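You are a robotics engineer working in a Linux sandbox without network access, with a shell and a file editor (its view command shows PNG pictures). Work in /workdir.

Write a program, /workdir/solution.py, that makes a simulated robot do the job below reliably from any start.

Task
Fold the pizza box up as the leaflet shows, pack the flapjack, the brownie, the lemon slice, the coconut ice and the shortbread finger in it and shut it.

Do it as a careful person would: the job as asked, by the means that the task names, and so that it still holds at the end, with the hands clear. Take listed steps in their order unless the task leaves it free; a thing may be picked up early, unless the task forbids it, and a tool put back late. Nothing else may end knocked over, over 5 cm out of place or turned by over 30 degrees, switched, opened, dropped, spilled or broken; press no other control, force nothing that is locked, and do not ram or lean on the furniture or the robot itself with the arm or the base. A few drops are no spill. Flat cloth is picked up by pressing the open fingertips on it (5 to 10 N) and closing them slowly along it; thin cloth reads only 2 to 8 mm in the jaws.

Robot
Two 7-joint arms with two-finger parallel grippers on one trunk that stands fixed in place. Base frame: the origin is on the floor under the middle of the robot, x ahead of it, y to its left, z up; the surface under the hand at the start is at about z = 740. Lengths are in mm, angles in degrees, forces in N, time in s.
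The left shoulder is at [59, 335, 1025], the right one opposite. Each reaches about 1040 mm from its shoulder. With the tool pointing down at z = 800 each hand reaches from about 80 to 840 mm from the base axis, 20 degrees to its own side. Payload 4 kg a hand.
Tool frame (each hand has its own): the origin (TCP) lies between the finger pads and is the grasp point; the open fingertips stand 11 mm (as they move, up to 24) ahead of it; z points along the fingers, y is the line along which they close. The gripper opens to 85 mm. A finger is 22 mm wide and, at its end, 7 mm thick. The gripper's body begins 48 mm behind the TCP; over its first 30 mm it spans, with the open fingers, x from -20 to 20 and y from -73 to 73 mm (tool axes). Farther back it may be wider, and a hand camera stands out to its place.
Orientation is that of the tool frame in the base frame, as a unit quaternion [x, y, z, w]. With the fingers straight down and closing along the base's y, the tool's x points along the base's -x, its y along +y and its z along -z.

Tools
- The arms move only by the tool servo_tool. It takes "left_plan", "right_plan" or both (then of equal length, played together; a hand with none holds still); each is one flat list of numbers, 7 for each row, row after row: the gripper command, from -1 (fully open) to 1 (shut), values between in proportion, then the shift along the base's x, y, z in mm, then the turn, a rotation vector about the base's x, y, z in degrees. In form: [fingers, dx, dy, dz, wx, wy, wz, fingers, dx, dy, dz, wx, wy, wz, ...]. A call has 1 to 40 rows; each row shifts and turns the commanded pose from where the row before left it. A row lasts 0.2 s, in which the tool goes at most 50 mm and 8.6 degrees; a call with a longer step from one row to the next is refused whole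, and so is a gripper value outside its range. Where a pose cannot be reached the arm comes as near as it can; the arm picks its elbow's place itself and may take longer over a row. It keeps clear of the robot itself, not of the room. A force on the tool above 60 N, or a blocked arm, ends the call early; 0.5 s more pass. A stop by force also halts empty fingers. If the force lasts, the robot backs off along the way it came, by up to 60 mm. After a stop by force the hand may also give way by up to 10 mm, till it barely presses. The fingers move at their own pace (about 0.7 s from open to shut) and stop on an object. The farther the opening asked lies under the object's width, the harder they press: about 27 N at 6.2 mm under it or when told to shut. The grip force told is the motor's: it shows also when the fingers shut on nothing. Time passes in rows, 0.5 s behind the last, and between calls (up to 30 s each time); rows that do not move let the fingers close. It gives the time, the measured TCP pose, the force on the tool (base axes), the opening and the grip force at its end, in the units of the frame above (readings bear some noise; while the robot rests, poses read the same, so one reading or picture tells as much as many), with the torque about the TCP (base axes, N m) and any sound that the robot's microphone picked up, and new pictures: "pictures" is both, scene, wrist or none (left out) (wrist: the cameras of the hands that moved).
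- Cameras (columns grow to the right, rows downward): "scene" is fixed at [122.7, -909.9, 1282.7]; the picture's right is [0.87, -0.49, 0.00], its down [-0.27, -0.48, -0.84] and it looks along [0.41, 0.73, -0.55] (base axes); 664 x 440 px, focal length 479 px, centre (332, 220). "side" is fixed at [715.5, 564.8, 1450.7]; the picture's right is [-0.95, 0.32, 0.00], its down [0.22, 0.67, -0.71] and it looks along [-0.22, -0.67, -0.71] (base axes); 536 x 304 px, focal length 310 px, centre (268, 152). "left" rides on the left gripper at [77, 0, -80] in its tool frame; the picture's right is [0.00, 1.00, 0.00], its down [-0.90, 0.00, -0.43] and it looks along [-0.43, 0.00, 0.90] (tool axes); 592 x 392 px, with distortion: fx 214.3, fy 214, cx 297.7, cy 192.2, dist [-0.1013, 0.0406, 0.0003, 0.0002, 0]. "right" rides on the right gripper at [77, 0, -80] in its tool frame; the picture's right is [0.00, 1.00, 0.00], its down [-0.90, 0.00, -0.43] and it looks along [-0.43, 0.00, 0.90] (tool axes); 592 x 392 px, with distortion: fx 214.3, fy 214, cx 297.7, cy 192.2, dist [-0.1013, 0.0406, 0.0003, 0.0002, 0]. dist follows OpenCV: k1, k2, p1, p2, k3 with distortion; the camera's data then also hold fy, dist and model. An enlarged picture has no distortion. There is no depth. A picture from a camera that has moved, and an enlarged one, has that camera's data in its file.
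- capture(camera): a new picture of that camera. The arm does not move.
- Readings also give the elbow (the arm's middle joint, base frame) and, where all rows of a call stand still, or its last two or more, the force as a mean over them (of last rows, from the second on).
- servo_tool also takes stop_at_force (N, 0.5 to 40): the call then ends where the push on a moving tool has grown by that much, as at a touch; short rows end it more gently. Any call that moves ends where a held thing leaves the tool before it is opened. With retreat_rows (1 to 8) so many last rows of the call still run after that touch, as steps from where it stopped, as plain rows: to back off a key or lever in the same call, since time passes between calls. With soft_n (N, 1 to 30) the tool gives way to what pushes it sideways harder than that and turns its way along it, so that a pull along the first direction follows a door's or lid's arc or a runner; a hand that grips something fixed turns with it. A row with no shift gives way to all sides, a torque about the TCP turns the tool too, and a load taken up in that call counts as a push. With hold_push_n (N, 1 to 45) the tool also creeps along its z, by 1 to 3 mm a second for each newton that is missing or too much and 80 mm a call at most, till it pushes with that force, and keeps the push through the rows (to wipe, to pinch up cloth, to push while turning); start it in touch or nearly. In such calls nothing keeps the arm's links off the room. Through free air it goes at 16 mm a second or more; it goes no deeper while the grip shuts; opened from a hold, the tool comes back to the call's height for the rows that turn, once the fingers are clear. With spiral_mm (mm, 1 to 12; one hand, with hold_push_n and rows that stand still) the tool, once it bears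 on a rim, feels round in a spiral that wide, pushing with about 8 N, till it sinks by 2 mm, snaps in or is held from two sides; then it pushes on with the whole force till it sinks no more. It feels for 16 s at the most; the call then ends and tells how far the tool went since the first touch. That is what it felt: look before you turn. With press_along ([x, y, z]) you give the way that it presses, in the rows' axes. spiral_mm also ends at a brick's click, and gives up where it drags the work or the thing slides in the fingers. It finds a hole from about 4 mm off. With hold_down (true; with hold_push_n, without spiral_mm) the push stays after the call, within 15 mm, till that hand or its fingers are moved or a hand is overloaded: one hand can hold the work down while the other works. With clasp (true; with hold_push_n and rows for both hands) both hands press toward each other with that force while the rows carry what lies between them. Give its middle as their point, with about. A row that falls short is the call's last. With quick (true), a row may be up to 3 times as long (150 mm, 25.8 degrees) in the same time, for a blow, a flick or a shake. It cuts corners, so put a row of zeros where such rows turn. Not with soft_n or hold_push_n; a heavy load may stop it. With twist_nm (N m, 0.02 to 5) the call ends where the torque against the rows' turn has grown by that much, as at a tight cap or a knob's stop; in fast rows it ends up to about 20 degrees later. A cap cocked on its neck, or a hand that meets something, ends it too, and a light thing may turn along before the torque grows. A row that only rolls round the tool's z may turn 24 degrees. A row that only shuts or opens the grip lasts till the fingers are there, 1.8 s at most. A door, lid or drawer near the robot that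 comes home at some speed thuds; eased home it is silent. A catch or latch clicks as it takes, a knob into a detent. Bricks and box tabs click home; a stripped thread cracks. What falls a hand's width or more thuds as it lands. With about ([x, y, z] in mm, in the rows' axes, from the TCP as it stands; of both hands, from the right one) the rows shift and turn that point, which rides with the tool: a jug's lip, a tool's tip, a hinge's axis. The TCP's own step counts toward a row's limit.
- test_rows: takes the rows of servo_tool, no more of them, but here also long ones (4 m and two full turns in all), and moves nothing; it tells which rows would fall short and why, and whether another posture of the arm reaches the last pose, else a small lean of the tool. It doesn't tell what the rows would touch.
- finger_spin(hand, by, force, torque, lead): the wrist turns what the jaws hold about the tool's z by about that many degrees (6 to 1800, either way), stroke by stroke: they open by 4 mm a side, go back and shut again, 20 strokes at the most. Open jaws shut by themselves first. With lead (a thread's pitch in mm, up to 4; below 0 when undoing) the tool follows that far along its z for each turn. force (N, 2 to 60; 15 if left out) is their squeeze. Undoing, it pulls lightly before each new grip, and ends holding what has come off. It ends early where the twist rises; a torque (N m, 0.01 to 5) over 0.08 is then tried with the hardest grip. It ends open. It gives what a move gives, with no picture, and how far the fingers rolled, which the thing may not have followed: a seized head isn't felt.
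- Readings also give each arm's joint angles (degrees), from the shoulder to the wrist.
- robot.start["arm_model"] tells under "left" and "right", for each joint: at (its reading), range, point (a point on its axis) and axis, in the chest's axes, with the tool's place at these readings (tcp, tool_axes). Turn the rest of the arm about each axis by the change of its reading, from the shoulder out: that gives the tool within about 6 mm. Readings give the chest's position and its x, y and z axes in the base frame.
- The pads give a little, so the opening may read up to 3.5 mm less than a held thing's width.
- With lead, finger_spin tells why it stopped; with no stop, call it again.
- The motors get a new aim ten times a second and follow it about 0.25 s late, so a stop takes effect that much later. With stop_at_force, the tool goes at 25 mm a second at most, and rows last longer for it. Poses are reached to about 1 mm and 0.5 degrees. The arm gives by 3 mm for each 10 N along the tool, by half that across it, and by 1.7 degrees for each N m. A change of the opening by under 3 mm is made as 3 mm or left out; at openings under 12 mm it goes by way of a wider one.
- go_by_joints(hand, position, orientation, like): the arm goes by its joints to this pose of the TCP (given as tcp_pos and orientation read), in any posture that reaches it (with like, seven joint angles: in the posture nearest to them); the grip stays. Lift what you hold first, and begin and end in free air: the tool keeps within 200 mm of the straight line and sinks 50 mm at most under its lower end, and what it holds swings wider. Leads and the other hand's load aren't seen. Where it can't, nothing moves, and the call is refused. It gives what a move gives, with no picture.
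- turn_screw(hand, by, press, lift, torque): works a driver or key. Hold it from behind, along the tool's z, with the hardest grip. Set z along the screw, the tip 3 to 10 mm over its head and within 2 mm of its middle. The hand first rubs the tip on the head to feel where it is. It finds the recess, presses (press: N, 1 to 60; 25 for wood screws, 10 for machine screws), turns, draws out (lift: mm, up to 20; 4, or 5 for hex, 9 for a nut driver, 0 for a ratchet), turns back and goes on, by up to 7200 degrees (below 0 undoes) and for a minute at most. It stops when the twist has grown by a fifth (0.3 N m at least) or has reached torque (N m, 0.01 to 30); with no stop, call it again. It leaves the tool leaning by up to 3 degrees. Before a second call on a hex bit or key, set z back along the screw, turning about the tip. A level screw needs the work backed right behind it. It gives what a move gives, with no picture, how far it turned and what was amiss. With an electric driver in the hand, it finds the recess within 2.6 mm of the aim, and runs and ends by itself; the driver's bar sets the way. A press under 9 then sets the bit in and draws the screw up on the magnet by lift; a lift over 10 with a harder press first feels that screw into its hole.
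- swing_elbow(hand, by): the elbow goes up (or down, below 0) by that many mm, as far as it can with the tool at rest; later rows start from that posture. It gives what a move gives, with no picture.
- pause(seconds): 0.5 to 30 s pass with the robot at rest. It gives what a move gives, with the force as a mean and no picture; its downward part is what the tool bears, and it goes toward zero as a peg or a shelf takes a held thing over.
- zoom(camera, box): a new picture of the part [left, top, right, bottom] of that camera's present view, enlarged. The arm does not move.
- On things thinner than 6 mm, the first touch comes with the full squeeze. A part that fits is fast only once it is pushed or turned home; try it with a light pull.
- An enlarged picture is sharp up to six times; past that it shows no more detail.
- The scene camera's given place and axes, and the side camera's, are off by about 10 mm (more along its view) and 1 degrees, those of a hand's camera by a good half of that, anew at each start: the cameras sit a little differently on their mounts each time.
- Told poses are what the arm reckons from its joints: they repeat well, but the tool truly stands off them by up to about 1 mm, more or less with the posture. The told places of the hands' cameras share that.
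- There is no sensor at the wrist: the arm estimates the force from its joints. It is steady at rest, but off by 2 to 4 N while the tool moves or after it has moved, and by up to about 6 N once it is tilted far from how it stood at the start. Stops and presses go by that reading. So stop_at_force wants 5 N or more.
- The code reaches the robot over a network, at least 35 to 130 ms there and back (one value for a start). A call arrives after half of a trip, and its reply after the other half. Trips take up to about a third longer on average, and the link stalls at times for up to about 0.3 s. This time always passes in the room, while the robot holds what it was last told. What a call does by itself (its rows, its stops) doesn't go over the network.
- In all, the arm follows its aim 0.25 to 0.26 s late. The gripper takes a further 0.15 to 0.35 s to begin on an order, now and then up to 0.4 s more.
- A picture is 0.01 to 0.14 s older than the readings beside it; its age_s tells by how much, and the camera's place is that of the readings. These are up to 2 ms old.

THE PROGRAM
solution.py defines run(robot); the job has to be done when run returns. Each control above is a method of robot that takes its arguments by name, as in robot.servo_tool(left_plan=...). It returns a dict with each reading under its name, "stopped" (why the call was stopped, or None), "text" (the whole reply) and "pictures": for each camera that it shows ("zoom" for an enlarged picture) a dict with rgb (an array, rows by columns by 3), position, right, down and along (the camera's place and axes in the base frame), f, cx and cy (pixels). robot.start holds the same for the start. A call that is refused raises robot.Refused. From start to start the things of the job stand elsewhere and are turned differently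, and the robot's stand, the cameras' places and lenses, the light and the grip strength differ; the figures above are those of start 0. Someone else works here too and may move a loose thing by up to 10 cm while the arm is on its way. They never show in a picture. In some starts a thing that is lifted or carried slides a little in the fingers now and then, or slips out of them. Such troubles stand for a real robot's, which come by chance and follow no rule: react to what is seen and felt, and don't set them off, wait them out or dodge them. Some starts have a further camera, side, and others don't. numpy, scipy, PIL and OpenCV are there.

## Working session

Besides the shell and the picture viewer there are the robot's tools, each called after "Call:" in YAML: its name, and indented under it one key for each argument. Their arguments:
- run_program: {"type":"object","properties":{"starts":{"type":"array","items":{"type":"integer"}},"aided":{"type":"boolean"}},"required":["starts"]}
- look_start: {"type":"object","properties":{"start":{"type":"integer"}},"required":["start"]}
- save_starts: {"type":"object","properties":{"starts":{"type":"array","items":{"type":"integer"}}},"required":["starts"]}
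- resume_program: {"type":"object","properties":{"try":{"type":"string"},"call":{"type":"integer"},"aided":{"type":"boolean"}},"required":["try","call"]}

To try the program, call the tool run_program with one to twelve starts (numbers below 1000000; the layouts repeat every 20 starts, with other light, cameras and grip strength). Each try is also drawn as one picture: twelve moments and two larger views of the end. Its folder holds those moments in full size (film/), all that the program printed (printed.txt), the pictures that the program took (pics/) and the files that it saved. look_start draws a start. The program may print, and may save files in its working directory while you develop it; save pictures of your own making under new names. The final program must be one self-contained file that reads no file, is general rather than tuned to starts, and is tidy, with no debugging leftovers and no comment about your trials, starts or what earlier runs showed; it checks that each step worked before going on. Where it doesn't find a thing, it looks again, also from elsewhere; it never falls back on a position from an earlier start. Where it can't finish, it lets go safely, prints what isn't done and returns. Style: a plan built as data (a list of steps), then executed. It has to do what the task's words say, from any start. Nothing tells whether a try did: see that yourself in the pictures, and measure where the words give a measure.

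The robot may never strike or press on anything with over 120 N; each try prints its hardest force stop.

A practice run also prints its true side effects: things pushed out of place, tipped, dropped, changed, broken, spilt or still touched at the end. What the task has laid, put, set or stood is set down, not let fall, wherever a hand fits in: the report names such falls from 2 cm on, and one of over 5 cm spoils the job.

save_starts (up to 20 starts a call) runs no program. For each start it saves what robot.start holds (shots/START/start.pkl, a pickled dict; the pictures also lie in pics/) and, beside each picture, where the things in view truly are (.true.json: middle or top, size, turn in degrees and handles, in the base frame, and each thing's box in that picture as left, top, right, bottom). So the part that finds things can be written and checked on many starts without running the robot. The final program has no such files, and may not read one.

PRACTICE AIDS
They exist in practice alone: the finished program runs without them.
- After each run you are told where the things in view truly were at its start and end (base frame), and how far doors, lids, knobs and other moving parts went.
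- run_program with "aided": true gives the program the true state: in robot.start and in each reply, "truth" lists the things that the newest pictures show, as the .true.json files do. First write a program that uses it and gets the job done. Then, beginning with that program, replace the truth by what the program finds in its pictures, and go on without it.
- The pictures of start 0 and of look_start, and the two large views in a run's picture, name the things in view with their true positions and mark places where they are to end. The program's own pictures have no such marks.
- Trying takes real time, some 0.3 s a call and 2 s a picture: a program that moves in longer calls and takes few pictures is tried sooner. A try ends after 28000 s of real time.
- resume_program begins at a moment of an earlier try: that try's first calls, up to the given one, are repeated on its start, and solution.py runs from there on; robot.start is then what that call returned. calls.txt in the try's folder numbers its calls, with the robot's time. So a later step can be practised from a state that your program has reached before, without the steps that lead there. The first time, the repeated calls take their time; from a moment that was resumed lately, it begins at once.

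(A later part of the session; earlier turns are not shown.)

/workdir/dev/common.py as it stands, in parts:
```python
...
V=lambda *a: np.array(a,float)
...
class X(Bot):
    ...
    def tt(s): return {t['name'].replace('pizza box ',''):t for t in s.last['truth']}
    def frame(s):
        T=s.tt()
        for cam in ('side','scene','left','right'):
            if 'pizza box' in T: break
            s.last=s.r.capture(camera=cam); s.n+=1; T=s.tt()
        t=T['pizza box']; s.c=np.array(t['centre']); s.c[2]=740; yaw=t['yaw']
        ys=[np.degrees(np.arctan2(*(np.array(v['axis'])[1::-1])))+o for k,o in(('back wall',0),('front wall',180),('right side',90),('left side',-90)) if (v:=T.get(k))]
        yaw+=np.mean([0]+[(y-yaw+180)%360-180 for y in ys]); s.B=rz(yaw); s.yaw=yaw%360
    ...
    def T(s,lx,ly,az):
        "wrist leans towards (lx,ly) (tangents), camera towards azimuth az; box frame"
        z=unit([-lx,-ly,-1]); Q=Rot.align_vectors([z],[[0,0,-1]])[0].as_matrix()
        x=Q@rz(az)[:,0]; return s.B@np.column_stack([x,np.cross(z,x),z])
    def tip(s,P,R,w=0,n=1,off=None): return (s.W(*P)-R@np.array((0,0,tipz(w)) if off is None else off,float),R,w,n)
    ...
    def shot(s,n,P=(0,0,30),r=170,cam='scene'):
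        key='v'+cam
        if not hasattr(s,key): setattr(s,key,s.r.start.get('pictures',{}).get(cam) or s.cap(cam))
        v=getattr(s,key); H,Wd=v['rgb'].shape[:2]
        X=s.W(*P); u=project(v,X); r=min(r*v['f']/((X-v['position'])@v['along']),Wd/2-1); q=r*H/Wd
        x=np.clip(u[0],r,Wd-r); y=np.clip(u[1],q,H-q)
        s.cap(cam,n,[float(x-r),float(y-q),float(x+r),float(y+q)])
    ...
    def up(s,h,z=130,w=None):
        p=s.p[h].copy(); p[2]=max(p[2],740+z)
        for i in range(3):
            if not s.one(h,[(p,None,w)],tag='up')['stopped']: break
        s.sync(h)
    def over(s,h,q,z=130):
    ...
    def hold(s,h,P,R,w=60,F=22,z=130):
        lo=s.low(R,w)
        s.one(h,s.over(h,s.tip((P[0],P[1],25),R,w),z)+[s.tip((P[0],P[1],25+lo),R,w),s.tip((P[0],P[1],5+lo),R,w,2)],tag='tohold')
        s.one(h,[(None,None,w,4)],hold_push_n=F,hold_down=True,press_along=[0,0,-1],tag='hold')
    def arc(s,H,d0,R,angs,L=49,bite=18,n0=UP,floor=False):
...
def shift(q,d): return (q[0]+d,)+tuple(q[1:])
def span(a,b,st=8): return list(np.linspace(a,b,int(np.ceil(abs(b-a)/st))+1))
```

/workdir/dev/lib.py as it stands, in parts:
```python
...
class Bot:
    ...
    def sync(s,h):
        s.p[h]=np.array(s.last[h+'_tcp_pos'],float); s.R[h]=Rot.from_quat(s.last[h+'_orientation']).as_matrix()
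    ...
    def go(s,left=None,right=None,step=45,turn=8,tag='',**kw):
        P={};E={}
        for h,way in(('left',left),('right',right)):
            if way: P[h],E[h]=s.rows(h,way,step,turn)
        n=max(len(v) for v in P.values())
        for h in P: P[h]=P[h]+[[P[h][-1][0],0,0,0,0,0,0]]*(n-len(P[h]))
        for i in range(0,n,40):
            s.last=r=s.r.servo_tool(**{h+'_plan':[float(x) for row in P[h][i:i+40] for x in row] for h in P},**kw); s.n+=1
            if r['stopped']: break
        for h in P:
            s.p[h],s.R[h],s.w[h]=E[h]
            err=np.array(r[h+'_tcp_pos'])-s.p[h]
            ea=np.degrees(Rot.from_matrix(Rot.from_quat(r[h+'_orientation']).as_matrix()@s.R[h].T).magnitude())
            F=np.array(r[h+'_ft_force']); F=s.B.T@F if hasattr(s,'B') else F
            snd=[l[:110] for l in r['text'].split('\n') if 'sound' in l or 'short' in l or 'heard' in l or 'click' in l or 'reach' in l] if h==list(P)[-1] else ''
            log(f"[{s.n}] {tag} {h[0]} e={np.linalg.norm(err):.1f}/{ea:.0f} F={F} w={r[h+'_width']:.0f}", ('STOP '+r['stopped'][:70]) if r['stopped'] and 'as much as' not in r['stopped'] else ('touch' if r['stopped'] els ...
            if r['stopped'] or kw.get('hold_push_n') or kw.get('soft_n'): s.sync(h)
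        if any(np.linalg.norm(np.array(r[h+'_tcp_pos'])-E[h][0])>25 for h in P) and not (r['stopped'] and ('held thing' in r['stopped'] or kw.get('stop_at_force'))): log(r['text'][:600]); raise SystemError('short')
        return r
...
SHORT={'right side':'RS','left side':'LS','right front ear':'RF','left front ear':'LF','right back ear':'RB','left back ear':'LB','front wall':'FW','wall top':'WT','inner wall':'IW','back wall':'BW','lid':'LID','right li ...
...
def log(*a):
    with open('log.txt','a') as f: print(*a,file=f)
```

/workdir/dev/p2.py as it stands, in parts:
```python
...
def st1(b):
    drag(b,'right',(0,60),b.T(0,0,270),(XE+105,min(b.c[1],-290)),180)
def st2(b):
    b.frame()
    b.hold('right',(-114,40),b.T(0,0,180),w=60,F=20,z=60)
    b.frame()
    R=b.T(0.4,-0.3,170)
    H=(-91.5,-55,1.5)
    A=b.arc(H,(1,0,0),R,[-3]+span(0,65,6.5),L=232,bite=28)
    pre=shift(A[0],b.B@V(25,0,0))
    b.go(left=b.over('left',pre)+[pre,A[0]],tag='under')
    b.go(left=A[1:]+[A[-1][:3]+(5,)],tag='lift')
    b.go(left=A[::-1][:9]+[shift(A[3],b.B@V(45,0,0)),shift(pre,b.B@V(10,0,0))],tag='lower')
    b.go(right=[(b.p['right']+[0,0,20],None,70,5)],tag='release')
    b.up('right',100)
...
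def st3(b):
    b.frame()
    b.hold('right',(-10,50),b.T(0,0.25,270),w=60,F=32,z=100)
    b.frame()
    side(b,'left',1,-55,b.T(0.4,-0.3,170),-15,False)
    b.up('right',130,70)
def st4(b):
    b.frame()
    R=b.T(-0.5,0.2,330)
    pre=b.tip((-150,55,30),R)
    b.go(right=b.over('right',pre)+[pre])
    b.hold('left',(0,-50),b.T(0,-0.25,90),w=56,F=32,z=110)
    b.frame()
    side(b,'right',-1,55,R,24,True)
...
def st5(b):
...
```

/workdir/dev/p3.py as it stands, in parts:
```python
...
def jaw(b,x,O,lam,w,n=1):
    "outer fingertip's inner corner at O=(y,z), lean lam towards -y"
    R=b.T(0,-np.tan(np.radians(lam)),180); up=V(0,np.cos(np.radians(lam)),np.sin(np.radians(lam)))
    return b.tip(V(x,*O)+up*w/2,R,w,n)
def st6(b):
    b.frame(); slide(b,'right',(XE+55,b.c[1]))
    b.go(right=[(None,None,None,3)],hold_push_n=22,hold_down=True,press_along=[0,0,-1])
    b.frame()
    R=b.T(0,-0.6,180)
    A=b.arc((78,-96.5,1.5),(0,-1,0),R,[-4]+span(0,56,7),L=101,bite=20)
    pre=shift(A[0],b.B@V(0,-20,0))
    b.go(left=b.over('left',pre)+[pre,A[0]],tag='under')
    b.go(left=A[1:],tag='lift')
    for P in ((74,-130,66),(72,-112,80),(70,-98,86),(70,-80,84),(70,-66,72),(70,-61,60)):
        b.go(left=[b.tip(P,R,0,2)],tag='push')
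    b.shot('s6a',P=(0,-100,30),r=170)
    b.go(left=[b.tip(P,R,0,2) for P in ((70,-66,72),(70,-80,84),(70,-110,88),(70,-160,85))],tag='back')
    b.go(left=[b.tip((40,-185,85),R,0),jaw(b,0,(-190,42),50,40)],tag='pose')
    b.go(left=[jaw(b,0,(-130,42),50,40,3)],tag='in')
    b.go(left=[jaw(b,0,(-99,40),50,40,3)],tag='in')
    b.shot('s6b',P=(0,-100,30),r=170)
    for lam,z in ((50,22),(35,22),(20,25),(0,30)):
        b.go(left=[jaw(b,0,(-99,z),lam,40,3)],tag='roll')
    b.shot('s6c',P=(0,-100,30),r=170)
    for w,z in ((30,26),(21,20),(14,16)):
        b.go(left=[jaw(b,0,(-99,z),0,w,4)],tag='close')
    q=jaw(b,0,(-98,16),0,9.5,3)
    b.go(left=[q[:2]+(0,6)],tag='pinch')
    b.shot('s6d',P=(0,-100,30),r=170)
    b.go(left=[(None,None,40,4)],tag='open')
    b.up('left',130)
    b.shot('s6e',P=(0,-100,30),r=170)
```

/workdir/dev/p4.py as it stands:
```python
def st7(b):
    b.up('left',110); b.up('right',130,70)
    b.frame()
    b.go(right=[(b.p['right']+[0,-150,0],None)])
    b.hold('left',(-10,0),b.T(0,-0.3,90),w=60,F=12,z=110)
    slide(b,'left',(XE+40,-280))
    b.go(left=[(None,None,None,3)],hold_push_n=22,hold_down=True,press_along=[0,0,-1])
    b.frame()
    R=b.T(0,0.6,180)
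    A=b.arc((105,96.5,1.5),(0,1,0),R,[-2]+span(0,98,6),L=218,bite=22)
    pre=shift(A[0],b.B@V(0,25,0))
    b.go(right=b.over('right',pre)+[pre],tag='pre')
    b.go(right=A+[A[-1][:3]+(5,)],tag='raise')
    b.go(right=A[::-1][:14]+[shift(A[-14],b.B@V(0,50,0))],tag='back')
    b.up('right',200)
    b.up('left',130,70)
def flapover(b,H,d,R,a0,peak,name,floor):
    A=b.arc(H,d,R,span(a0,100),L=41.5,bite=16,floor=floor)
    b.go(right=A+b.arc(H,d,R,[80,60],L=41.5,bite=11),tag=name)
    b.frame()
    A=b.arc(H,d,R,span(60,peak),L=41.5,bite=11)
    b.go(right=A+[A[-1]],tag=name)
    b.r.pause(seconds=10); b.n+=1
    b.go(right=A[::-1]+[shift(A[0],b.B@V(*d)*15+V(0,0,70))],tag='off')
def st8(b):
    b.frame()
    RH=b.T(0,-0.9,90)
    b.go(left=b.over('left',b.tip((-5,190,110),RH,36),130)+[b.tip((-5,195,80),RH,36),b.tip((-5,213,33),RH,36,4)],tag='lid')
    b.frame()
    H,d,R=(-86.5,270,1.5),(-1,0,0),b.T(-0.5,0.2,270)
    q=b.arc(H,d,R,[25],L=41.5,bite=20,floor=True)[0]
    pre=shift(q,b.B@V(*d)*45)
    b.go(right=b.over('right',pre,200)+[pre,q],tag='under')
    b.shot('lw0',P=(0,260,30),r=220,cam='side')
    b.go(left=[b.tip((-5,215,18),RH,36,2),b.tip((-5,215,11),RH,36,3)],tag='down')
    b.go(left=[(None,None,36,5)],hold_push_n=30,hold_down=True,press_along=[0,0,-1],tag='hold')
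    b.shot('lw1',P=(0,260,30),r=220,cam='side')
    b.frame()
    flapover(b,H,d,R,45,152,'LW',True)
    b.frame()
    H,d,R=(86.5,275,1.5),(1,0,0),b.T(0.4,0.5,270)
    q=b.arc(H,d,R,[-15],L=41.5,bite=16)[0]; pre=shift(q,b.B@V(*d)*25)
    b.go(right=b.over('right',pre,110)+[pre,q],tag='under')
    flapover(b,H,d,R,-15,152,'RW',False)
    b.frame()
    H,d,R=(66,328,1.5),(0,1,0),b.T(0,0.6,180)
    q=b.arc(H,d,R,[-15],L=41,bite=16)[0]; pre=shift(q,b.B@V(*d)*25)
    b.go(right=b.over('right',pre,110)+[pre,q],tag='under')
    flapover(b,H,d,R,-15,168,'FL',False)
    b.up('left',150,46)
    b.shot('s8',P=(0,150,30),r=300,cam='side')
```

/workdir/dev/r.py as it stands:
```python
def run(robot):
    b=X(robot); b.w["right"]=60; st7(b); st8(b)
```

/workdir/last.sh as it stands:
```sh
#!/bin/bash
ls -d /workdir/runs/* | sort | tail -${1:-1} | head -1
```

```bash
cd /workdir; python3 - <<'E'
import re
s=open('dev/p2.py').read()
s=s.replace("b.hold('right',(-114,40),b.T(0,0,180),w=60,F=20,z=60)","b.hold('right',(-113,168),b.T(0,0,180),w=60,F=32,z=60)")
open('dev/p2.py','w').write(s)
s=open('dev/p3.py').read()
s=s.replace("XE+55","XE+48")
a=s.index("    for w,z in ((30,26)")
s=s[:a]+'''    b.go(left=[jaw(b,0,(-102,20),0,38,3),jaw(b,0,(-102,8),0,38,4)],tag='down')
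    b.go(left=[jaw(b,0,(-99,8),0,26,4)],tag='close')
    b.go(left=[jaw(b,0,(-99,9),0,18,4)],tag='close')
    q=jaw(b,0,(-98,10),0,9.5,3)
    b.go(left=[q[:2]+(0,6)],tag='pinch')
    b.go(left=[(None,None,40,4)],tag='open')
    b.up('left',100)
    R=b.T(0,-0.2,180)
    b.go(left=[b.tip((0,-93,80),R,0,4),b.tip((0,-93,56),R,0,2)])
    b.go(left=[(None,None,0,12)],hold_push_n=18,press_along=[0,0,-1],tag='top')
'''
s=re.sub(r"    b.shot\('s6.*\n","",s)
open('dev/p3.py','w').write(s)
s=open('dev/p4.py').read()
a=s.index("def st8"); c=s.index("    b.frame()\n    H,d,R=(86.5")
s=s[:a]+'''def lidframe(b):
    b.frame(); t=b.tt()['pizza box']; a=np.radians(t['tilt']); b.c=b.c+b.B@V(0,-96.5*(1-np.cos(a)),0)
def st8(b):
    b.frame()
    RH=b.T(0,-0.9,90)
    b.go(left=b.over('left',b.tip((-5,190,110),RH,36),130)+[b.tip((-5,195,80),RH,36),b.tip((-5,213,33),RH,36,4),b.tip((-5,215,11),RH,36,4)],tag='lid')
    b.go(left=[(None,None,36,5)],hold_push_n=30,hold_down=True,press_along=[0,0,-1],tag='hold')
    lidframe(b)
    H,d,R=(-86.5,270,1.5),(-1,0,0),b.T(-0.5,0.2,270)
    q=b.arc(H,d,R,[20],L=41.5,bite=20,floor=True)[0]
    pre=shift(q,b.B@V(*d)*35)
    b.go(right=b.over('right',pre,200)+[pre,q],tag='under')
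    b.shot('lw0',P=(0,260,30),r=220,cam='side')
    flapover(b,H,d,R,24,152,'LW',True)
'''+s[c:]
s=s.replace("    b.frame()\n    H,d,R","    lidframe(b)\n    H,d,R").replace("    b.frame()\n    A=b.arc(H,d,R,span(60","    lidframe(b)\n    A=b.arc(H,d,R,span(60")
s=s.replace("b.up('left',150,46)","b.go(left=[b.tip((-5,200,40),RH,36,3),b.tip((-5,170,110),RH,36,3)],tag='rel')")
open('dev/p4.py','w').write(s)
open('dev/r.py','w').write('''def run(robot):
    b=X(robot); st1(b); st2(b); b.up('left',100); st3(b); st4(b); st5(b); st6(b); st7(b); st8(b)
''')
E
./mk.sh dev/lib.py dev/common.py dev/p2.py dev/p3.py dev/p4.py dev/r.py
```

```text
(no output)
```

Call:
run_program:
  starts: [12]
  aided: true

```text
start 12: the program ran to its end; ended at 308 s after 104 calls; force stops 0; side effects: wj box does not stay where it was left; picture: runs/025_start12/film.png
truly, at the start (base frame, mm): pizza box middle [480.0, -235.0, 741.0], turned 178.0 degrees; flapjack middle [657.0, 53.0, 749.0], turned 13.0 degrees; pizza box inside top [480.0, -237.0, 743.0], turned 178.0 degrees; brownie middle [453.0, 40.0, 750.0], turned 95.0 degrees; lemon slice middle [566.0, 110.0, 750.0], turned -98.0 degrees; coconut ice middle [386.0, 58.0, 750.0], turned -154.0 degrees; shortbread finger middle [538.0, 38.0, 748.0], turned -163.0 degrees; pizza box back wall middle [476.0, -356.0, 741.0], turned to -0.0 degrees (shut 90.0, open 0.0); pizza box right side middle [364.0, -232.0, 741.0], turned to 0.0 degrees (shut 90.0, open 0.0); pizza box right back ear middle [361.0, -352.0, 741.0], turned to 0.0 degrees (shut 90.0, open 0.0); pizza box left side middle [595.0, -239.0, 741.0], turned to 0.0 degrees (shut 90.0, open 0.0); pizza box left back ear middle [591.0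, -359.0, 741.0], turned to 0.0 degrees (shut 90.0, open 0.0); pizza box lid middle [472.0, -471.0, 741.0], turned to 0.0 degrees (shut 90.0, open 0.0); pizza box front wall middle [483.0, -115.0, 741.0], turned to -0.0 degrees (shut 90.0, open 0.0); pizza box right lid wing middle [366.0, -471.0, 741.0], turned to 0.0 degrees (shut 90.0, open 0.0); pizza box right front ear middle [368.0, -109.0, 741.0], turned to -0.0 degrees (shut 90.0, open 0.0)
truly, at the end (base frame, mm): pizza box middle [363.0, -272.0, 759.0], turned -179.0 degrees; flapjack middle [657.0, 53.0, 749.0], turned 13.0 degrees; pizza box inside top [363.0, -274.0, 760.0], turned -179.0 degrees; brownie middle [453.0, 40.0, 750.0], turned 95.0 degrees; lemon slice middle [566.0, 110.0, 750.0], turned -98.0 degrees; coconut ice middle [386.0, 58.0, 750.0], turned -154.0 degrees; shortbread finger middle [538.0, 38.0, 748.0], turned -163.0 degrees; pizza box lid middle [366.0, -505.0, 763.0], turned to -2.0 degrees (shut 90.0, open 0.0); pizza box back wall middle [364.0, -390.0, 746.0], turned to 20.5 degrees (shut 90.0, open 0.0); pizza box left lid wing middle [454.0, -504.0, 782.0], turned to 88.1 degrees (shut 90.0, open 0.0); pizza box right lid wing middle [279.0, -507.0, 782.0], turned to 89.4 degrees (shut 90.0, open 0.0); pizza box left back ear middle [432.0, -372.0, 768.0], turned to 80.2 degrees (shut 90.0, open 0.0); pizza box lid flap middle [367.0, -590.0, 794.0], turned to 97.4 degrees (shut 90.0, open 0.0); pizza box right back ear middle [296.0, -374.0, 768.0], turned to 80.5 degrees (shut 90.0, open 0.0); pizza box left side middle [457.0, -275.0, 783.0], turned to 83.6 degrees (shut 90.0, open 0.0); pizza box right side middle [268.0, -277.0, 783.0], turned to 83.2 degrees (shut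 90.0, open 0.0)
truly, parts that move: pizza box back wall turns from 90 (shut) to 0 (open) degrees: -0 at the start, -0 to 89.7 on the way, 20.5 at the end; pizza box right side turns from 90 (shut) to 0 (open) degrees: 0 at the start, 0 to 145.1 on the way, 83.2 at the end; pizza box right back ear turns from 90 (shut) to 0 (open) degrees: 0 at the start, -25.1 to 143.9 on the way, 80.5 at the end; pizza box left side turns from 90 (shut) to 0 (open) degrees: 0 at the start, 0 to 146.6 on the way, 83.6 at the end; pizza box left back ear turns from 90 (shut) to 0 (open) degrees: 0 at the start, -27.9 to 143.2 on the way, 80.2 at the end; pizza box lid turns from 90 (shut) to 0 (open) degrees: 0 at the start, -2 to 7.2 on the way, -2 at the end; pizza box front wall turns from 90 (shut) to 0 (open) degrees: -0 at the start, -0 to 92.6 on the way, 50.8 at the end; pizza box right lid wing turns from 90 (shut) to 0 (open) degrees: 0 at the start, 0 to 150.1 on the way, 89.4 at the end
```

```bash
cd /workdir; d=$(./last.sh); echo $d; cat $d/log.txt | cut -c1-185 | sed -e 's/STOP stopped in row . (.* hand): the held thing left the tool; the comma/HELD/' | sed -n '8,200p'
```

```text
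/workdir/runs/025_start12
[8] tohold r e=1.1/0 F=[ 0.2  0.  -0.4] w=60   box 428,-291,742/179/0 
[9] hold r e=3.5/0 F=[ 9.4 -2.  30.7] w=62   box 428,-291,742/179/0 
[10] under l e=1.0/0 F=[-0.5 -1.   0.9] w=0   box 428,-291,742/179/0 
[11] lift l e=1.3/0 F=[ 2.9 -1.1  0.2] w=0   box 495,-288,828/176/52 BW=4 LB=4 LW=48 LS=51 LID=7 RS=7
[12] lower l e=0.7/0 F=[0.2 0.1 1.4] w=0   box 454,-286,792/177/25 BW=9 LB=8 LW=22 LS=24 RS=1
[13] release r e=17.2/0 F=[ 0.1 -2.   1. ] w=69   box 440,-285,754/177/8 LW=14 LS=17 RS=1
[14] up r e=17.2/0 F=[ 0.6  0.6 -1. ] w=69   box 439,-286,742/177/0 LW=16 LS=18 RS=1
[15] up l e=1.3/0 F=[-0.7  1.  -0.3] w=0   box 439,-286,742/177/0 LW=16 LS=18 RS=1
[16] tohold r e=1.6/0 F=[-0.2 -1.1 -0.4] w=60   box 439,-286,742/177/0 LS=18 RS=1
[17] hold r e=3.5/1 F=[ 3.8  0.9 31.3] w=62   box 439,-286,741/177/0 LS=18 RS=1
[18] side l e=1.6/0 F=[0.5 0.  0.4] w=0   box 440,-286,741/177/0 LS=18 RS=57
[19] over l e=8.4/0 F=[ 7.  -6.  11.9] w=0   box 441,-286,741/177/0 LS=18 RB=-13 RF=-13 RS=142
[21] off l e=1.3/0 F=[-0.3 -0.4  1.5] w=0   box 441,-286,741/177/0 LS=18 RB=-11 RF=-11 RS=86
[22] up r e=13.3/1 F=[ 0.   0.  -1.4] w=70   box 441,-286,742/177/0 LS=18 RB=-11 RF=-11 RS=86
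[23]  r e=0.5/0 F=[-1.9  1.  -0.5] w=0   box 441,-286,742/177/0 LW=16 LS=18 RF=-11 RS=86
[24] tohold l e=0.9/0 F=[-1.2 -1.   1.2] w=57   box 441,-286,742/177/0 LS=18 RF=-11 RS=86
[25] hold l e=3.3/0 F=[ 4.1 -8.  26.6] w=58   box 441,-286,741/177/0 LS=18 RF=-11 RS=86
[26] side r e=0.8/0 F=[-2.4  2.1 -2. ] w=0   box 440,-287,741/176/0 LS=59 RF=-11 RS=86
[27] over r e=9.0/1 F=[-10.1   5.8   9.4] w=0   box 440,-288,741/176/0 LB=-18 LF=-18 LS=143 RF=-11 RS=86
[29] off r e=0.9/0 F=[-1.9  0.2 -1.7] w=0   box 440,-288,741/176/0 LB=-13 LF=-13 LS=87 RF=-11 RS=86
[30] ear r e=1.0/0 F=[-0.4  0.7 -0.9] w=0   box 440,-288,741/176/0 LB=143 LF=-13 LS=84 RF=-11 RS=86
[31] off r e=0.8/0 F=[-0.8 -0.2 -0.4] w=0   box 440,-288,741/176/0 LB=81 LF=-13 LS=83 RF=-11 RS=86
[32] ear r e=0.9/0 F=[-0.5 -0.  -0.1] w=0   box 440,-288,741/176/0 LF=-13 LS=83 RB=144 RF=-11 RS=84
[33] off r e=0.8/0 F=[-0.5  0.2 -0.4] w=0   box 440,-288,741/176/0 LF=-13 LS=83 RB=81 RF=-11 RS=82
[34] up l e=24.7/0 F=[ 0.4  0.7 -0.2] w=70   box 440,-288,742/176/0 LB=81 LF=-13 LS=83 RB=81 RF=-11 RS=82
[35]  l e=0.8/0 F=[0.5 3.4 1.7] w=0   box 440,-288,742/176/0 LB=81 LF=-13 RB=81 RF=-11 RS=82
[36] tohold r e=1.2/0 F=[-0.5 -0.6 -0.4] w=60   box 440,-288,742/176/0 LB=81 LS=83 RB=81 RF=-11 RS=82
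[37] hold r e=3.2/0 F=[ 2.3 -2.  21.3] w=62   box 440,-288,741/176/0 LB=81 LS=83 RB=81 RF=-11 RS=82
[38] ear l e=0.9/0 F=[ 0.4 -0.2  2.5] w=0   box 440,-288,741/176/0 LB=81 LF=145 LS=84 RB=81 RS=82
[39] off l e=0.8/0 F=[ 0.7  0.1 -0.5] w=0   box 440,-288,741/176/0 LB=81 LF=82 LS=84 RB=81 RS=82
[40] ear l e=0.7/0 F=[-0.4  1.9  1.7] w=0   box 440,-288,741/176/0 LB=81 LS=84 RB=81 RF=142 RS=83
[41] off l e=0.3/0 F=[-0.8  0.3  1.1] w=0   box 440,-288,741/176/0 LB=81 LS=84 RB=81 RF=80 RS=82
[42]  r e=0.5/0 F=[ 1.2 -0.6 10.2] w=61   box 440,-288,741/176/0 LB=81 LS=84 RB=81 RF=80 RS=82
[43] drag r e=51.0/3 F=[-0.7 -0.9  1.3] w=60 HELD  box 413,-289,741/177/0 LB=81 LS=84 RB=81 RF=80 RS=82
[44] drag r e=3.6/0 F=[-2.6 -1.1  6.5] w=61   box 391,-287,741/178/0 LB=80 LF=82 LS=84 RB=81 RF=80 RS=82
[45] drag r e=0.3/1 F=[-3.5 -0.6  5.5] w=61   box 375,-288,741/179/0 LB=80 LF=82 LS=84 RB=81 RF=80 RS=82
[46]  r e=0.8/0 F=[-0.6 -0.4 22.3] w=62   box 375,-288,741/179/0 LB=80 LF=82 LS=84 RB=81 RF=80 RS=82
[47] under l e=2.2/0 F=[ 0.6 -1.8  2. ] w=0   box 375,-288,741/179/0 LB=80 LS=84 RB=81 RF=80 RS=82
[48] lift l e=1.5/0 F=[0.2 0.3 0.2] w=0   box 375,-288,741/179/0 FW=53 IW=7 LB=80 LS=83 RB=81 RF=81 RS=82 WT=8
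[49] push l e=1.3/0 F=[-0.8  1.3  1.6] w=0   box 375,-288,741/179/0 FW=66 IW=6 LB=80 LS=83 RB=81 RF=84 RS=81 WT=7
[50] push l e=1.4/0 F=[0.7 1.1 0.2] w=0   box 375,-288,741/179/0 FW=80 IW=5 LB=80 LS=83 RB=81 RF=88 RS=81 WT=6
[51] push l e=1.1/0 F=[ 1.5  0.1 -0.2] w=0   box 375,-288,741/179/0 FW=88 IW=5 LB=80 LS=83 RB=81 RF=89 RS=81 WT=6
[52] push l e=2.2/1 F=[ 2.6 -3.3  1.7] w=0   box 375,-288,741/179/0 FW=92 IW=11 LB=80 LS=82 RB=81 RF=105 RS=81 WT=14
[53] push l e=1.0/0 F=[ 0.6 -3.   2.4] w=0   box 375,-288,741/179/0 FW=93 IW=13 LB=80 LS=82 RB=81 RF=106 RS=81 WT=39
[54] push l e=2.1/0 F=[ 1.8 -3.   5.6] w=0   box 375,-288,741/179/0 FW=93 IW=13 LB=80 LS=82 RB=81 RF=107 RS=81 WT=58
[55] back l e=1.7/0 F=[0.8 1.6 1.3] w=0   box 375,-288,741/179/0 FW=50 IW=1 LB=80 LS=82 RB=81 RF=80 RS=81 WT=27
[56] pose l e=1.7/0 F=[1.1 2.3 1. ] w=40   box 375,-288,741/179/0 FW=50 IW=1 LB=80 LS=82 RB=81 RF=80 RS=81 WT=27
[57] in l e=0.4/0 F=[2.5 2.7 2.1] w=40   box 375,-288,741/179/0 FW=75 IW=2 LB=80 LF=87 RB=81 RF=86 RS=81 WT=31
[58] in l e=0.8/0 F=[-0.6 -1.2  1.9] w=40   box 375,-288,741/179/0 FW=91 IW=4 LB=80 LF=98 RB=81 RF=97 RS=81 WT=41
[59] roll l e=5.9/1 F=[ 1.1  2.5 11.2] w=41   box 375,-288,741/179/0 FW=90 IW=12 LB=80 LF=98 RB=81 RF=98 RS=83 WT=60
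[60] roll l e=3.9/1 F=[ 0.1 -2.5  8.8] w=40   box 375,-288,741/179/0 FW=91 IW=14 LB=80 LF=98 RB=81 RF=98 RS=88 WT=80
[61] roll l e=5.3/1 F=[ 0.3 -0.7  9.3] w=42   box 375,-288,741/179/0 FW=91 IW=18 LB=80 LF=97 RB=81 RF=97 RS=90 WT=86
[62] roll l e=5.2/1 F=[-1.1 -3.5  7.5] w=42   box 375,-288,741/179/0 FW=91 IW=16 LB=80 LF=92 RB=81 RF=92 RS=90 WT=98
[63] down l e=6.8/1 F=[0.3 0.6 9. ] w=41   box 375,-289,741/179/0 FW=90 IW=58 LB=80 LF=90 RB=81 RF=90 RS=90 WT=98
[64] close l e=7.4/1 F=[-0.3  2.7  7.8] w=40   box 375,-288,741/179/0 FW=89 IW=60 LB=80 LF=90 RB=81 RF=90 RS=90 WT=98
[65] close l e=11.6/1 F=[-1.1  2.  12.4] w=33   box 375,-288,741/179/0 FW=89 IW=61 LB=80 LF=90 RB=81 RF=90 RS=90 WT=98
[66] pinch l e=13.7/1 F=[ 0.4 -2.4 20.2] w=19   box 375,-288,741/179/0 FW=89 IW=64 LB=80 LF=90 RB=81 RF=90 RS=90 WT=95
[67] open l e=14.2/1 F=[-1.8  2.   2.2] w=40   box 375,-288,741/179/0 FW=87 IW=53 LB=80 LF=89 RB=81 RF=89 RS=89 WT=86
[68] up l e=1.1/0 F=[-0.6  0.6  0.2] w=40   box 375,-288,741/179/0 FW=51 IW=35 LB=80 LF=85 RB=81 RF=84 RS=86 WT=57
[69]  l e=0.7/0 F=[-0.7  2.5  1.5] w=0   box 375,-288,741/179/0 FW=50 IW=41 LB=80 LF=85 RB=81 RF=84 RS=86 WT=70
[70] top l e=6.7/1 F=[ 3.7 -0.4 16.8] w=0   box 375,-288,741/179/0 FW=52 IW=45 LB=80 LF=88 RB=81 RF=88 RS=90 WT=74
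[71] up l e=13.1/1 F=[-0.7 -0.6  0.1] w=0   box 375,-288,741/179/0 FW=51 IW=35 LB=80 LF=85 RB=81 RF=84 RS=86 WT=57
[72] up r e=8.6/1 F=[-0.6 -0.   0. ] w=70   box 374,-288,741/179/0 FW=51 IW=35 LB=80 LF=85 RB=81 RF=84 RS=86 WT=57
[73]  r e=0.7/0 F=[ 0.7 -0.3 -0.6] w=70   box 374,-288,741/179/0 FW=51 IW=35 LF=85 LS=87 RB=81 RF=84 WT=57
[74] tohold l e=1.4/0 F=[0.5 0.  0.7] w=60   box 374,-288,741/179/0 FW=51 IW=35 LB=80 LF=85 LS=87 RF=84 RS=86 WT=57
[75] hold l e=3.2/0 F=[ 1.5 -0.9 10.6] w=60   box 375,-289,741/179/0 FW=51 IW=35 LB=80 LF=85 LS=87 RF=84 RS=86 WT=57
[76]  l e=0.1/0 F=[ 1.4 -0.6 10.6] w=60   box 375,-289,741/179/0 FW=51 IW=35 LB=80 LF=85 LS=87 RF=84 RS=86 WT=57
[77] drag l e=3.1/1 F=[-1.4  3.2  8.7] w=60   box 367,-283,741/-180/0 FW=51 IW=35 LB=80 LF=85 LS=87 RF=84 RS=86 WT=56
[78] drag l e=0.9/0 F=[-2.   4.1  7.2] w=60   box 363,-280,741/-180/0 FW=51 IW=35 LB=80 LF=85 LS=87 RF=84 RS=86 WT=56
[79]  l e=1.4/0 F=[ 0.9 -2.4 21.4] w=61   box 363,-279,741/-180/0 FW=51 IW=35 LB=80 LF=85 LS=87 RF=84 RS=86 WT=56
[80] pre r e=0.7/0 F=[-1.6 -0.2  0.2] w=0   box 363,-280,741/-180/0 FW=51 IW=35 LF=85 LS=87 RF=84 RS=86 WT=56
[81] raise r e=0.9/0 F=[-1.1  1.6 -0.7] w=0   box 363,-280,741/-180/0 BW=90 FW=51 IW=35 LF=82 LS=84 RF=82 RS=83
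[82] back r e=0.4/0 F=[-2.  -0.3 -1. ] w=0   box 363,-280,741/-180/0 FW=51 IW=35 LB=81 LF=82 LS=84 RF=82 RS=83 WT=56
[83] up r e=0.9/0 F=[-1.   0.2  0. ] w=0   box 363,-280,741/-180/0 BW=30 FW=51 IW=35 LB=81 LF=82 LS=84 RF=82 RS=83 WT=56
[84] up l e=17.9/1 F=[0.5 2.8 1.6] w=70   box 363,-280,741/-180/0 FW=51 IW=35 LB=81 LF=82 LS=84 RF=82 RS=83 WT=56
[85] lid l e=0.4/0 F=[0.5 1.7 2.3] w=36   box 363,-288,779/-180/23 BW=24 LB=80 LW=17 LS=84 LID=-1 RB=81 RS=83
[86] hold l e=3.3/1 F=[ 5.4 -9.2 25.2] w=38   box 363,-291,781/-180/24 BW=24 LB=80 LW=17 LS=84 RB=81 RS=83
[87] under r e=7.2/1 F=[-13.7   2.8   2.6] w=0   box 364,-291,781/-180/24 BW=24 LB=80 LW=24 LS=84 RB=81 RS=83
[89] LW r e=8.3/0 F=[-9.3 -4.1  8.1] w=0   box 364,-291,781/-180/24 BW=24 LB=80 LW=59 LS=84 RB=81 RS=83
[90] LW r e=2.8/1 F=[-6.5  0.   1.8] w=0   box 364,-292,781/-180/24 BW=24 LB=80 LW=148 LS=84 RB=81 RS=83
[92] off r e=1.7/0 F=[-2.2  1.8 -1.5] w=0   box 364,-292,781/-180/24 BW=24 LB=80 LW=88 LS=84 RB=81 RS=83
[93] under r e=1.0/0 F=[ 1.7 -0.6 -0.4] w=0   box 364,-292,781/-180/24 BW=24 LB=80 LW=88 LS=84 RB=81 RS=83
[94] RW r e=1.7/0 F=[ 1.1 -2.1 -1. ] w=0   box 363,-294,781/-179/24 BW=24 LB=80 LW=88 LS=84 RB=81 RW=63 RS=83
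[95] RW r e=1.6/1 F=[5.1 1.  3.3] w=0   box 363,-294,781/-179/24 BW=24 LB=80 LW=88 LS=84 RB=81 RW=149 RS=83
[97] off r e=1.0/1 F=[ 0.3 -0.  -0.3] w=0   box 363,-294,781/-179/24 BW=24 LB=80 LW=88 LS=84 RB=81 RW=89 RS=83
[98] under r e=1.2/0 F=[-1.3 -0.7 -0.6] w=0   box 363,-294,781/-179/24 BW=24 LB=80 LW=88 LS=84 RB=81 RW=89 RS=83
[99] FL r e=1.7/0 F=[-0.5  0.5  0.8] w=0   box 363,-294,781/-179/24 BW=24 LB=80 LW=88 LS=84 FL=66 RB=81 RW=89 RS=83
[100] FL r e=2.7/0 F=[-2.   3.   1.7] w=0   box 363,-294,781/-179/24 BW=24 LB=80 LW=88 LS=84 FL=162 RB=81 RW=89 RS=83
[102] off r e=0.8/0 F=[-1.1  0.3 -0.8] w=0   box 363,-294,781/-179/24 BW=24 LB=80 LW=88 LS=84 FL=97 RB=81 RW=89 RS=83
[103] rel l e=86.5/1 F=[0.3 1.2 0.6] w=36 HELDn  box 363,-272,759/-179/10 BW=20 LB=80 LW=88 LS=84 LID=-2 FL=97 RB=8
```

```bash
cd /workdir
sed -n '52,56p' runs/025_start12/calls.txt | cut -c1-120
python3 - <<'E'
s=open('dev/lib.py').read()
s=s.replace("""            s.last=r=s.r.servo_tool(**{h+'_plan':[float(x) for row in P[h][i:i+40] for x in row] for h in P},**kw); s.n+=1
            if r['stopped']: break
""","""            s.last=r=s.r.servo_tool(**{h+'_plan':[float(x) for row in P[h][i:i+40] for x in row] for h in P},**kw); s.n+=1
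            if r['stopped']: break
        if r['stopped'] and 'held thing' in r['stopped'] and len(P)==1 and not kw and len(left or right)<4:
            h=list(P)[0]; s.sync(h); log('  (held-thing stop)'); return s.go(**{h:[(E[h][0],E[h][1],E[h][2])]},tag=tag)
""")
open('dev/lib.py','w').write(s)
s=open('dev/p3.py').read()
a=s.index("    b.go(left=[b.tip(P,R,0,2) for P in ((70,-66,72)")
s=s[:a]+'''    st6b(b)
def jaw2(b,O,I,n=3):
    d=V(*I)-V(*O); return jaw(b,0,O,np.degrees(np.arctan2(d[1],d[0])),np.hypot(*d),n)
def st6b(b):
    R=b.T(0,-0.6,180)
    b.go(left=[b.tip((70,-58,50),R,0,2),b.tip((70,-59,42),R,0,15)],tag='push')
    b.go(left=[b.tip(P,R,0,2) for P in ((70,-58,60),(70,-66,76),(70,-80,90),(70,-110,100),(70,-170,100))],tag='back')
    b.frame()
    b.go(left=[b.tip((40,-195,85),R,0),jaw(b,0,(-190,36),50,76)],tag='pose')
    b.go(left=[jaw(b,0,(-135,34),50,76,3),jaw(b,0,(-99,36),50,76,4)],tag='in')
    for zo,I in ((36,(-63,79)),(30,(-55.5,65)),(21,(-53,49)),(18,(-54,38)),(16,(-58,29)),(14,(-64,22)),(13,(-71,17)),(12,(-80,13))):
        b.go(left=[jaw2(b,(-99,zo),I)],tag='roll')
    q=jaw(b,0,(-98,11),0,9.5,3)
    b.go(left=[q[:2]+(0,6)],tag='pinch')
    b.go(left=[(None,None,40,4)],tag='open')
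    b.up('left',100)
    R=b.T(0,-0.2,180)
    b.go(left=[b.tip((0,-93,80),R,0,4),b.tip((0,-93,56),R,0,2)])
    b.go(left=[(None,None,0,12)],hold_push_n=18,press_along=[0,0,-1],tag='top')
'''
open('dev/p3.py','w').write(s)
open('dev/r.py','w').write('''def run(robot):
    b=X(robot); b.w['right']=60; st6b(b)
''')
E
./mk.sh dev/lib.py dev/common.py dev/p2.py dev/p3.py dev/p4.py dev/r.py
```

```text
52 160.8 s servo_tool
53 161.8 s servo_tool
54 162.8 s servo_tool
55 164.9 s servo_tool
56 166.3 s servo_tool
```

Call:
resume_program:
  try: "025_start12"
  call: 54
  aided: true

```text
start 12: the program crashed; ended at 197 s after 18 calls; force stops 0; side effects: wj box is still touched; wj box front is still touched; wj box roll is still touched; wj box inner is still touched; picture: runs/026_start12/film.png
truly, at the start (base frame, mm): pizza box middle [480.0, -235.0, 741.0], turned 178.0 degrees; flapjack middle [657.0, 53.0, 749.0], turned 13.0 degrees; pizza box inside top [480.0, -237.0, 743.0], turned 178.0 degrees; brownie middle [453.0, 40.0, 750.0], turned 95.0 degrees; lemon slice middle [566.0, 110.0, 750.0], turned -98.0 degrees; coconut ice middle [386.0, 58.0, 750.0], turned -154.0 degrees; shortbread finger middle [538.0, 38.0, 748.0], turned -163.0 degrees; pizza box back wall middle [476.0, -356.0, 741.0], turned to -0.0 degrees (shut 90.0, open 0.0); pizza box right side middle [364.0, -232.0, 741.0], turned to 0.0 degrees (shut 90.0, open 0.0); pizza box right back ear middle [361.0, -352.0, 741.0], turned to 0.0 degrees (shut 90.0, open 0.0); pizza box left side middle [595.0, -239.0, 741.0], turned to 0.0 degrees (shut 90.0, open 0.0); pizza box left back ear middle [591.0, -359.0, 741.0], turned to 0.0 degrees (shut 90.0, open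 0.0); pizza box lid middle [472.0, -471.0, 741.0], turned to 0.0 degrees (shut 90.0, open 0.0); pizza box front wall middle [483.0, -115.0, 741.0], turned to -0.0 degrees (shut 90.0, open 0.0); pizza box right lid wing middle [366.0, -471.0, 741.0], turned to 0.0 degrees (shut 90.0, open 0.0); pizza box right front ear middle [368.0, -109.0, 741.0], turned to -0.0 degrees (shut 90.0, open 0.0)
truly, at the end (base frame, mm): pizza box middle [376.0, -282.0, 741.0], turned 179.0 degrees; flapjack middle [657.0, 53.0, 749.0], turned 13.0 degrees; pizza box inside top [376.0, -284.0, 743.0], turned 179.0 degrees; brownie middle [453.0, 40.0, 750.0], turned 95.0 degrees; lemon slice middle [566.0, 110.0, 750.0], turned -98.0 degrees; coconut ice middle [386.0, 58.0, 750.0], turned -154.0 degrees; shortbread finger middle [538.0, 38.0, 748.0], turned -163.0 degrees; pizza box inner wall middle [378.0, -186.0, 789.0], turned to 118.7 degrees (shut 90.0, open 0.0); pizza box front wall middle [378.0, -175.0, 763.0], turned to 64.2 degrees (shut 90.0, open 0.0); pizza box wall top middle [378.0, -163.0, 788.0], turned to 1.0 degrees (shut 90.0, open 0.0); pizza box left front ear middle [441.0, -200.0, 765.0], turned to 109.0 degrees (shut 90.0, open 0.0); pizza box right front ear middle [314.0, -197.0, 765.0], turned to 109.1 degrees (shut 90.0, open 0.0); pizza box right back ear middle [310.0, -379.0, 765.0], turned to 80.7 degrees (shut 90.0, open 0.0); pizza box back wall middle [374.0, -403.0, 742.0], turned to 2.2 degrees (shut 90.0, open 0.0); pizza box left back ear middle [438.0, -381.0, 765.0], turned to 80.3 degrees (shut 90.0, open 0.0); pizza box right side middle [285.0, -281.0, 766.0], turned to 91.4 degrees (shut 90.0, open 0.0)
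truly, parts that move: pizza box back wall turns from 90 (shut) to 0 (open) degrees: -0 at the start, -0 to 18.1 on the way, 2.2 at the end; pizza box right side turns from 90 (shut) to 0 (open) degrees: 0 at the start, 0 to 145.1 on the way, 91.4 at the end; pizza box right back ear turns from 90 (shut) to 0 (open) degrees: 0 at the start, -25.1 to 143.9 on the way, 80.7 at the end; pizza box left side turns from 90 (shut) to 0 (open) degrees: 0 at the start, 0 to 146.6 on the way, 83.7 at the end; pizza box left back ear turns from 90 (shut) to 0 (open) degrees: 0 at the start, -27.9 to 143.2 on the way, 80.3 at the end; pizza box lid turns from 90 (shut) to 0 (open) degrees: 0 at the start, -0.2 to 7.2 on the way, -0 at the end; pizza box front wall turns from 90 (shut) to 0 (open) degrees: -0 at the start, -0 to 92.6 on the way, 64.2 at the end; pizza box right lid wing turns from 90 (shut) to 0 (open) degrees: 0 at the start, 0 to 0 on the way, 0 at the end
Traceback (most recent call last):
  File "solution.py", line 308, in run
    b=X(robot); b.w['right']=60; st6b(b)
                                 ~~~~^^^
  File "solution.py", line 256, in st6b
    b.go(left=[(None,None,0,12)],hold_push_n=18,press_along=[0,0,-1],tag='top')
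    ~~~~^^^^^^^^^^^^^^^^^^^^^^^^^^^^^^^^^^^^^^^^^^^^^^^^^^^^^^^^^^^^^^^^^^^^^^^
  File "solution.py", line 48, in go
    if any(np.linalg.norm(np.array(r[h+'_tcp_pos'])-E[h][0])>25 for h in P) and not (r['stopped'] and ('held thing' in r['stopped'] or kw.get('stop_at_force'))): log(r['text'][:600]); raise SystemError('short')
                                                                                                                                                                                        ^^^^^^^^^^^^^^^^^^^^^^^^^^
SystemError: short
```

```bash
cd /workdir; cat > lg.sh <<'E'
#!/bin/bash
# compact log of the newest run
cat $(/workdir/last.sh)/log.txt | sed -e 's/STOP stopped in row .* the held thing left the tool; the comm[a-z]*/HELD/' -e 's/  */ /g' | cut -c1-${2:-170} | sed -n "${1:-1,400}p"
E
chmod +x lg.sh; ./lg.sh
```

```text
[1] push l e=11.3/1 F=[ 3.9 -6.4 21.2] w=0 box 375,-289,741/179/0 FW=92 IW=40 LB=80 LS=84 RB=81 RF=107 RS=83 WT=52
[2] back l e=2.3/0 F=[-0.3 1.7 0.5] w=0 box 375,-289,741/179/0 FW=52 IW=19 LB=80 LS=84 RB=81 RF=82 RS=84 WT=27
[3] pose l e=1.9/0 F=[1.4 1.7 2.5] w=76 box 375,-289,741/179/0 FW=52 IW=19 LB=80 LF=82 RB=81 RF=82 RS=84 WT=27
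[4] in l e=2.7/0 F=[-0.2 -1. 2.6] w=76 box 375,-289,741/179/0 FW=85 IW=19 LB=80 LF=89 RB=81 RF=89 RS=82 WT=27
[5] roll l e=4.6/1 F=[ 1.4 -5.6 4.1] w=61 box 375,-289,741/179/0 FW=75 IW=32 LB=80 LF=87 RB=81 RF=87 RS=82 WT=34
[6] roll l e=4.2/1 F=[ 2.3 -6.1 12.6] w=59 box 375,-289,741/179/0 FW=79 IW=33 LB=80 LF=88 RB=81 RF=88 RS=82 WT=41
[7] roll l e=4.1/1 F=[ 2.4 -6.1 11.7] w=56 box 375,-289,741/179/0 FW=75 IW=44 LB=80 LF=87 RB=81 RF=87 RS=82 WT=55
[8] roll l e=5.9/1 F=[ 2.3 -7.3 14. ] w=49 box 375,-289,741/179/0 FW=76 IW=86 LB=80 LF=87 RB=81 RF=87 RS=84 WT=26
[9] roll l e=2.1/0 F=[ 0.4 -4. 3.3] w=48 box 375,-289,741/179/0 FW=71 IW=85 LB=80 LF=86 RB=81 RF=86 RS=84 WT=20
[10] roll l e=2.3/0 F=[-0.1 -3.9 3.9] w=46 box 375,-289,741/179/0 FW=71 IW=106 LB=80 LF=87 RB=81 RF=87 RS=85 WT=6
[11] roll l e=0.6/0 F=[-0.6 -0.7 3.3] w=46 box 375,-289,741/179/0 FW=72 IW=110 LB=80 LF=88 RB=81 RF=88 RS=87 WT=6
[12] roll l e=2.8/1 F=[-2.6 5.9 0.2] w=46 box 375,-289,741/179/0 FW=74 IW=114 LB=80 LF=88 RB=81 RF=88 RS=89 WT=6
[13] pinch l e=5.0/1 F=[-3.6 7.8 0.2] w=46 box 374,-288,741/179/0 FW=75 IW=119 LB=80 LF=89 RB=81 RF=89 RS=90 WT=3
[14] open l e=5.1/1 F=[-3. 2. -0.5] w=46 box 374,-288,741/179/0 FW=75 IW=119 LB=80 LF=89 RB=81 RF=89 RS=90 WT=3
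 (held-thing stop)
[16] up l e=4.5/1 F=[ -1.7 8.2 -11.3] w=46 box 373,-286,771/180/18 BW=18 FW=51 IW=104 LB=80 LF=86 RB=81 RF=86 RS=89 WT=17
[17] l e=4.4/1 F=[ 2.7 5. -4.1] w=47 box 375,-283,765/179/14 BW=14 FW=49 IW=116 LB=80 LF=92 RB=81 RF=92 RS=88 WT=4
[18] top l e=42.6/1 F=[ 5.7 -9. 19. ] w=47 box 376,-282,741/179/0 BW=2 FW=64 IW=119 LB=80 LF=109 RB=81 RF=109 RS=91 WT=1
time_s: 197.2
left_tcp_pos: [378.2, -187.3, 777.2]
left_orientation: [0.995, -0.01, 0.001, 0.094]
left_ft_force: [-5.6, 9.1, 19.0]
left_mean force: [-3.17, 2.6, 4.7]
left_torque: [0.44, 0.01, -0.21]
left_width: 47.1
left_grasp_force: 41.2
left_joint angles: [55.9, 50.7, 1.4, 81.3, -11.3, 39.7, -45.7]
left_elbow: [247.1, 62.8, 1290.9]
right_tcp_pos: [361.4, -332.1, 762.6]
right_orientation: [0.68, 0.72, 0.106, -0.094]
right_ft_force: [-0.7, 1.9, 21.4]
right_mean force: [-0.06, 3.14, 17.68]
right_still pressing with: 22
right_torque: [0.34, -0.41, -0.01]
right_width: 61.7
right_grasp_force: 7.3
```

```bash
cd /workdir
python3 - <<'E'
s=open('dev/p3.py').read()
a=s.index("def st6b")
s=s[:a]+'''def st6b(b):
    R=b.T(0,-0.6,180)
    b.go(left=[b.tip(P,R,0,2) for P in ((70,-66,72),(70,-80,84),(70,-110,88),(70,-160,85))],tag='back')
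    b.frame()
    b.go(left=[b.tip((40,-185,85),R,0),jaw(b,0,(-190,42),50,40)],tag='pose')
    b.go(left=[jaw(b,0,(-130,42),50,40,3),jaw(b,0,(-99,40),50,40,3)],tag='in')
    for zo,I in ((22,(-73,52)),(22,(-67,44)),(21,(-68,36)),(20,(-72,30)),(18,(-76,26)),(12,(-70,18)),(8,(-63,10)),(9,(-73,10)),(10,(-81,11))):
        b.go(left=[jaw2(b,(-99,zo),I)],tag='roll')
    q=jaw(b,0,(-98,12),0,9.5,3)
    b.go(left=[q[:2]+(0,6)],tag='pinch')
    b.go(left=[(None,None,40,4)],tag='open')
    b.up('left',100)
    R=b.T(0,-0.2,180)
    b.go(left=[b.tip((0,-93,80),R,0,4),b.tip((0,-93,56),R,0,2)])
    b.go(left=[(None,None,0,12)],hold_push_n=18,press_along=[0,0,-1],tag='top')
'''
open('dev/p3.py','w').write(s)
s=open('dev/lib.py').read()
s=s.replace("""log(r['text'][:600]); raise SystemError('short')""","""log('SHORT',r['stopped'],r['text'][:100]); raise SystemError('short')""")
open('dev/lib.py','w').write(s)
open('dev/r.py','w').write('''def run(robot):
    try: main(robot)
    except SystemError as e: log(e)
def main(robot):
    b=X(robot); b.w['right']=60; st6b(b)
''')
E
./mk.sh dev/lib.py dev/common.py dev/p2.py dev/p3.py dev/p4.py dev/r.py
```

```text
(no output)
```

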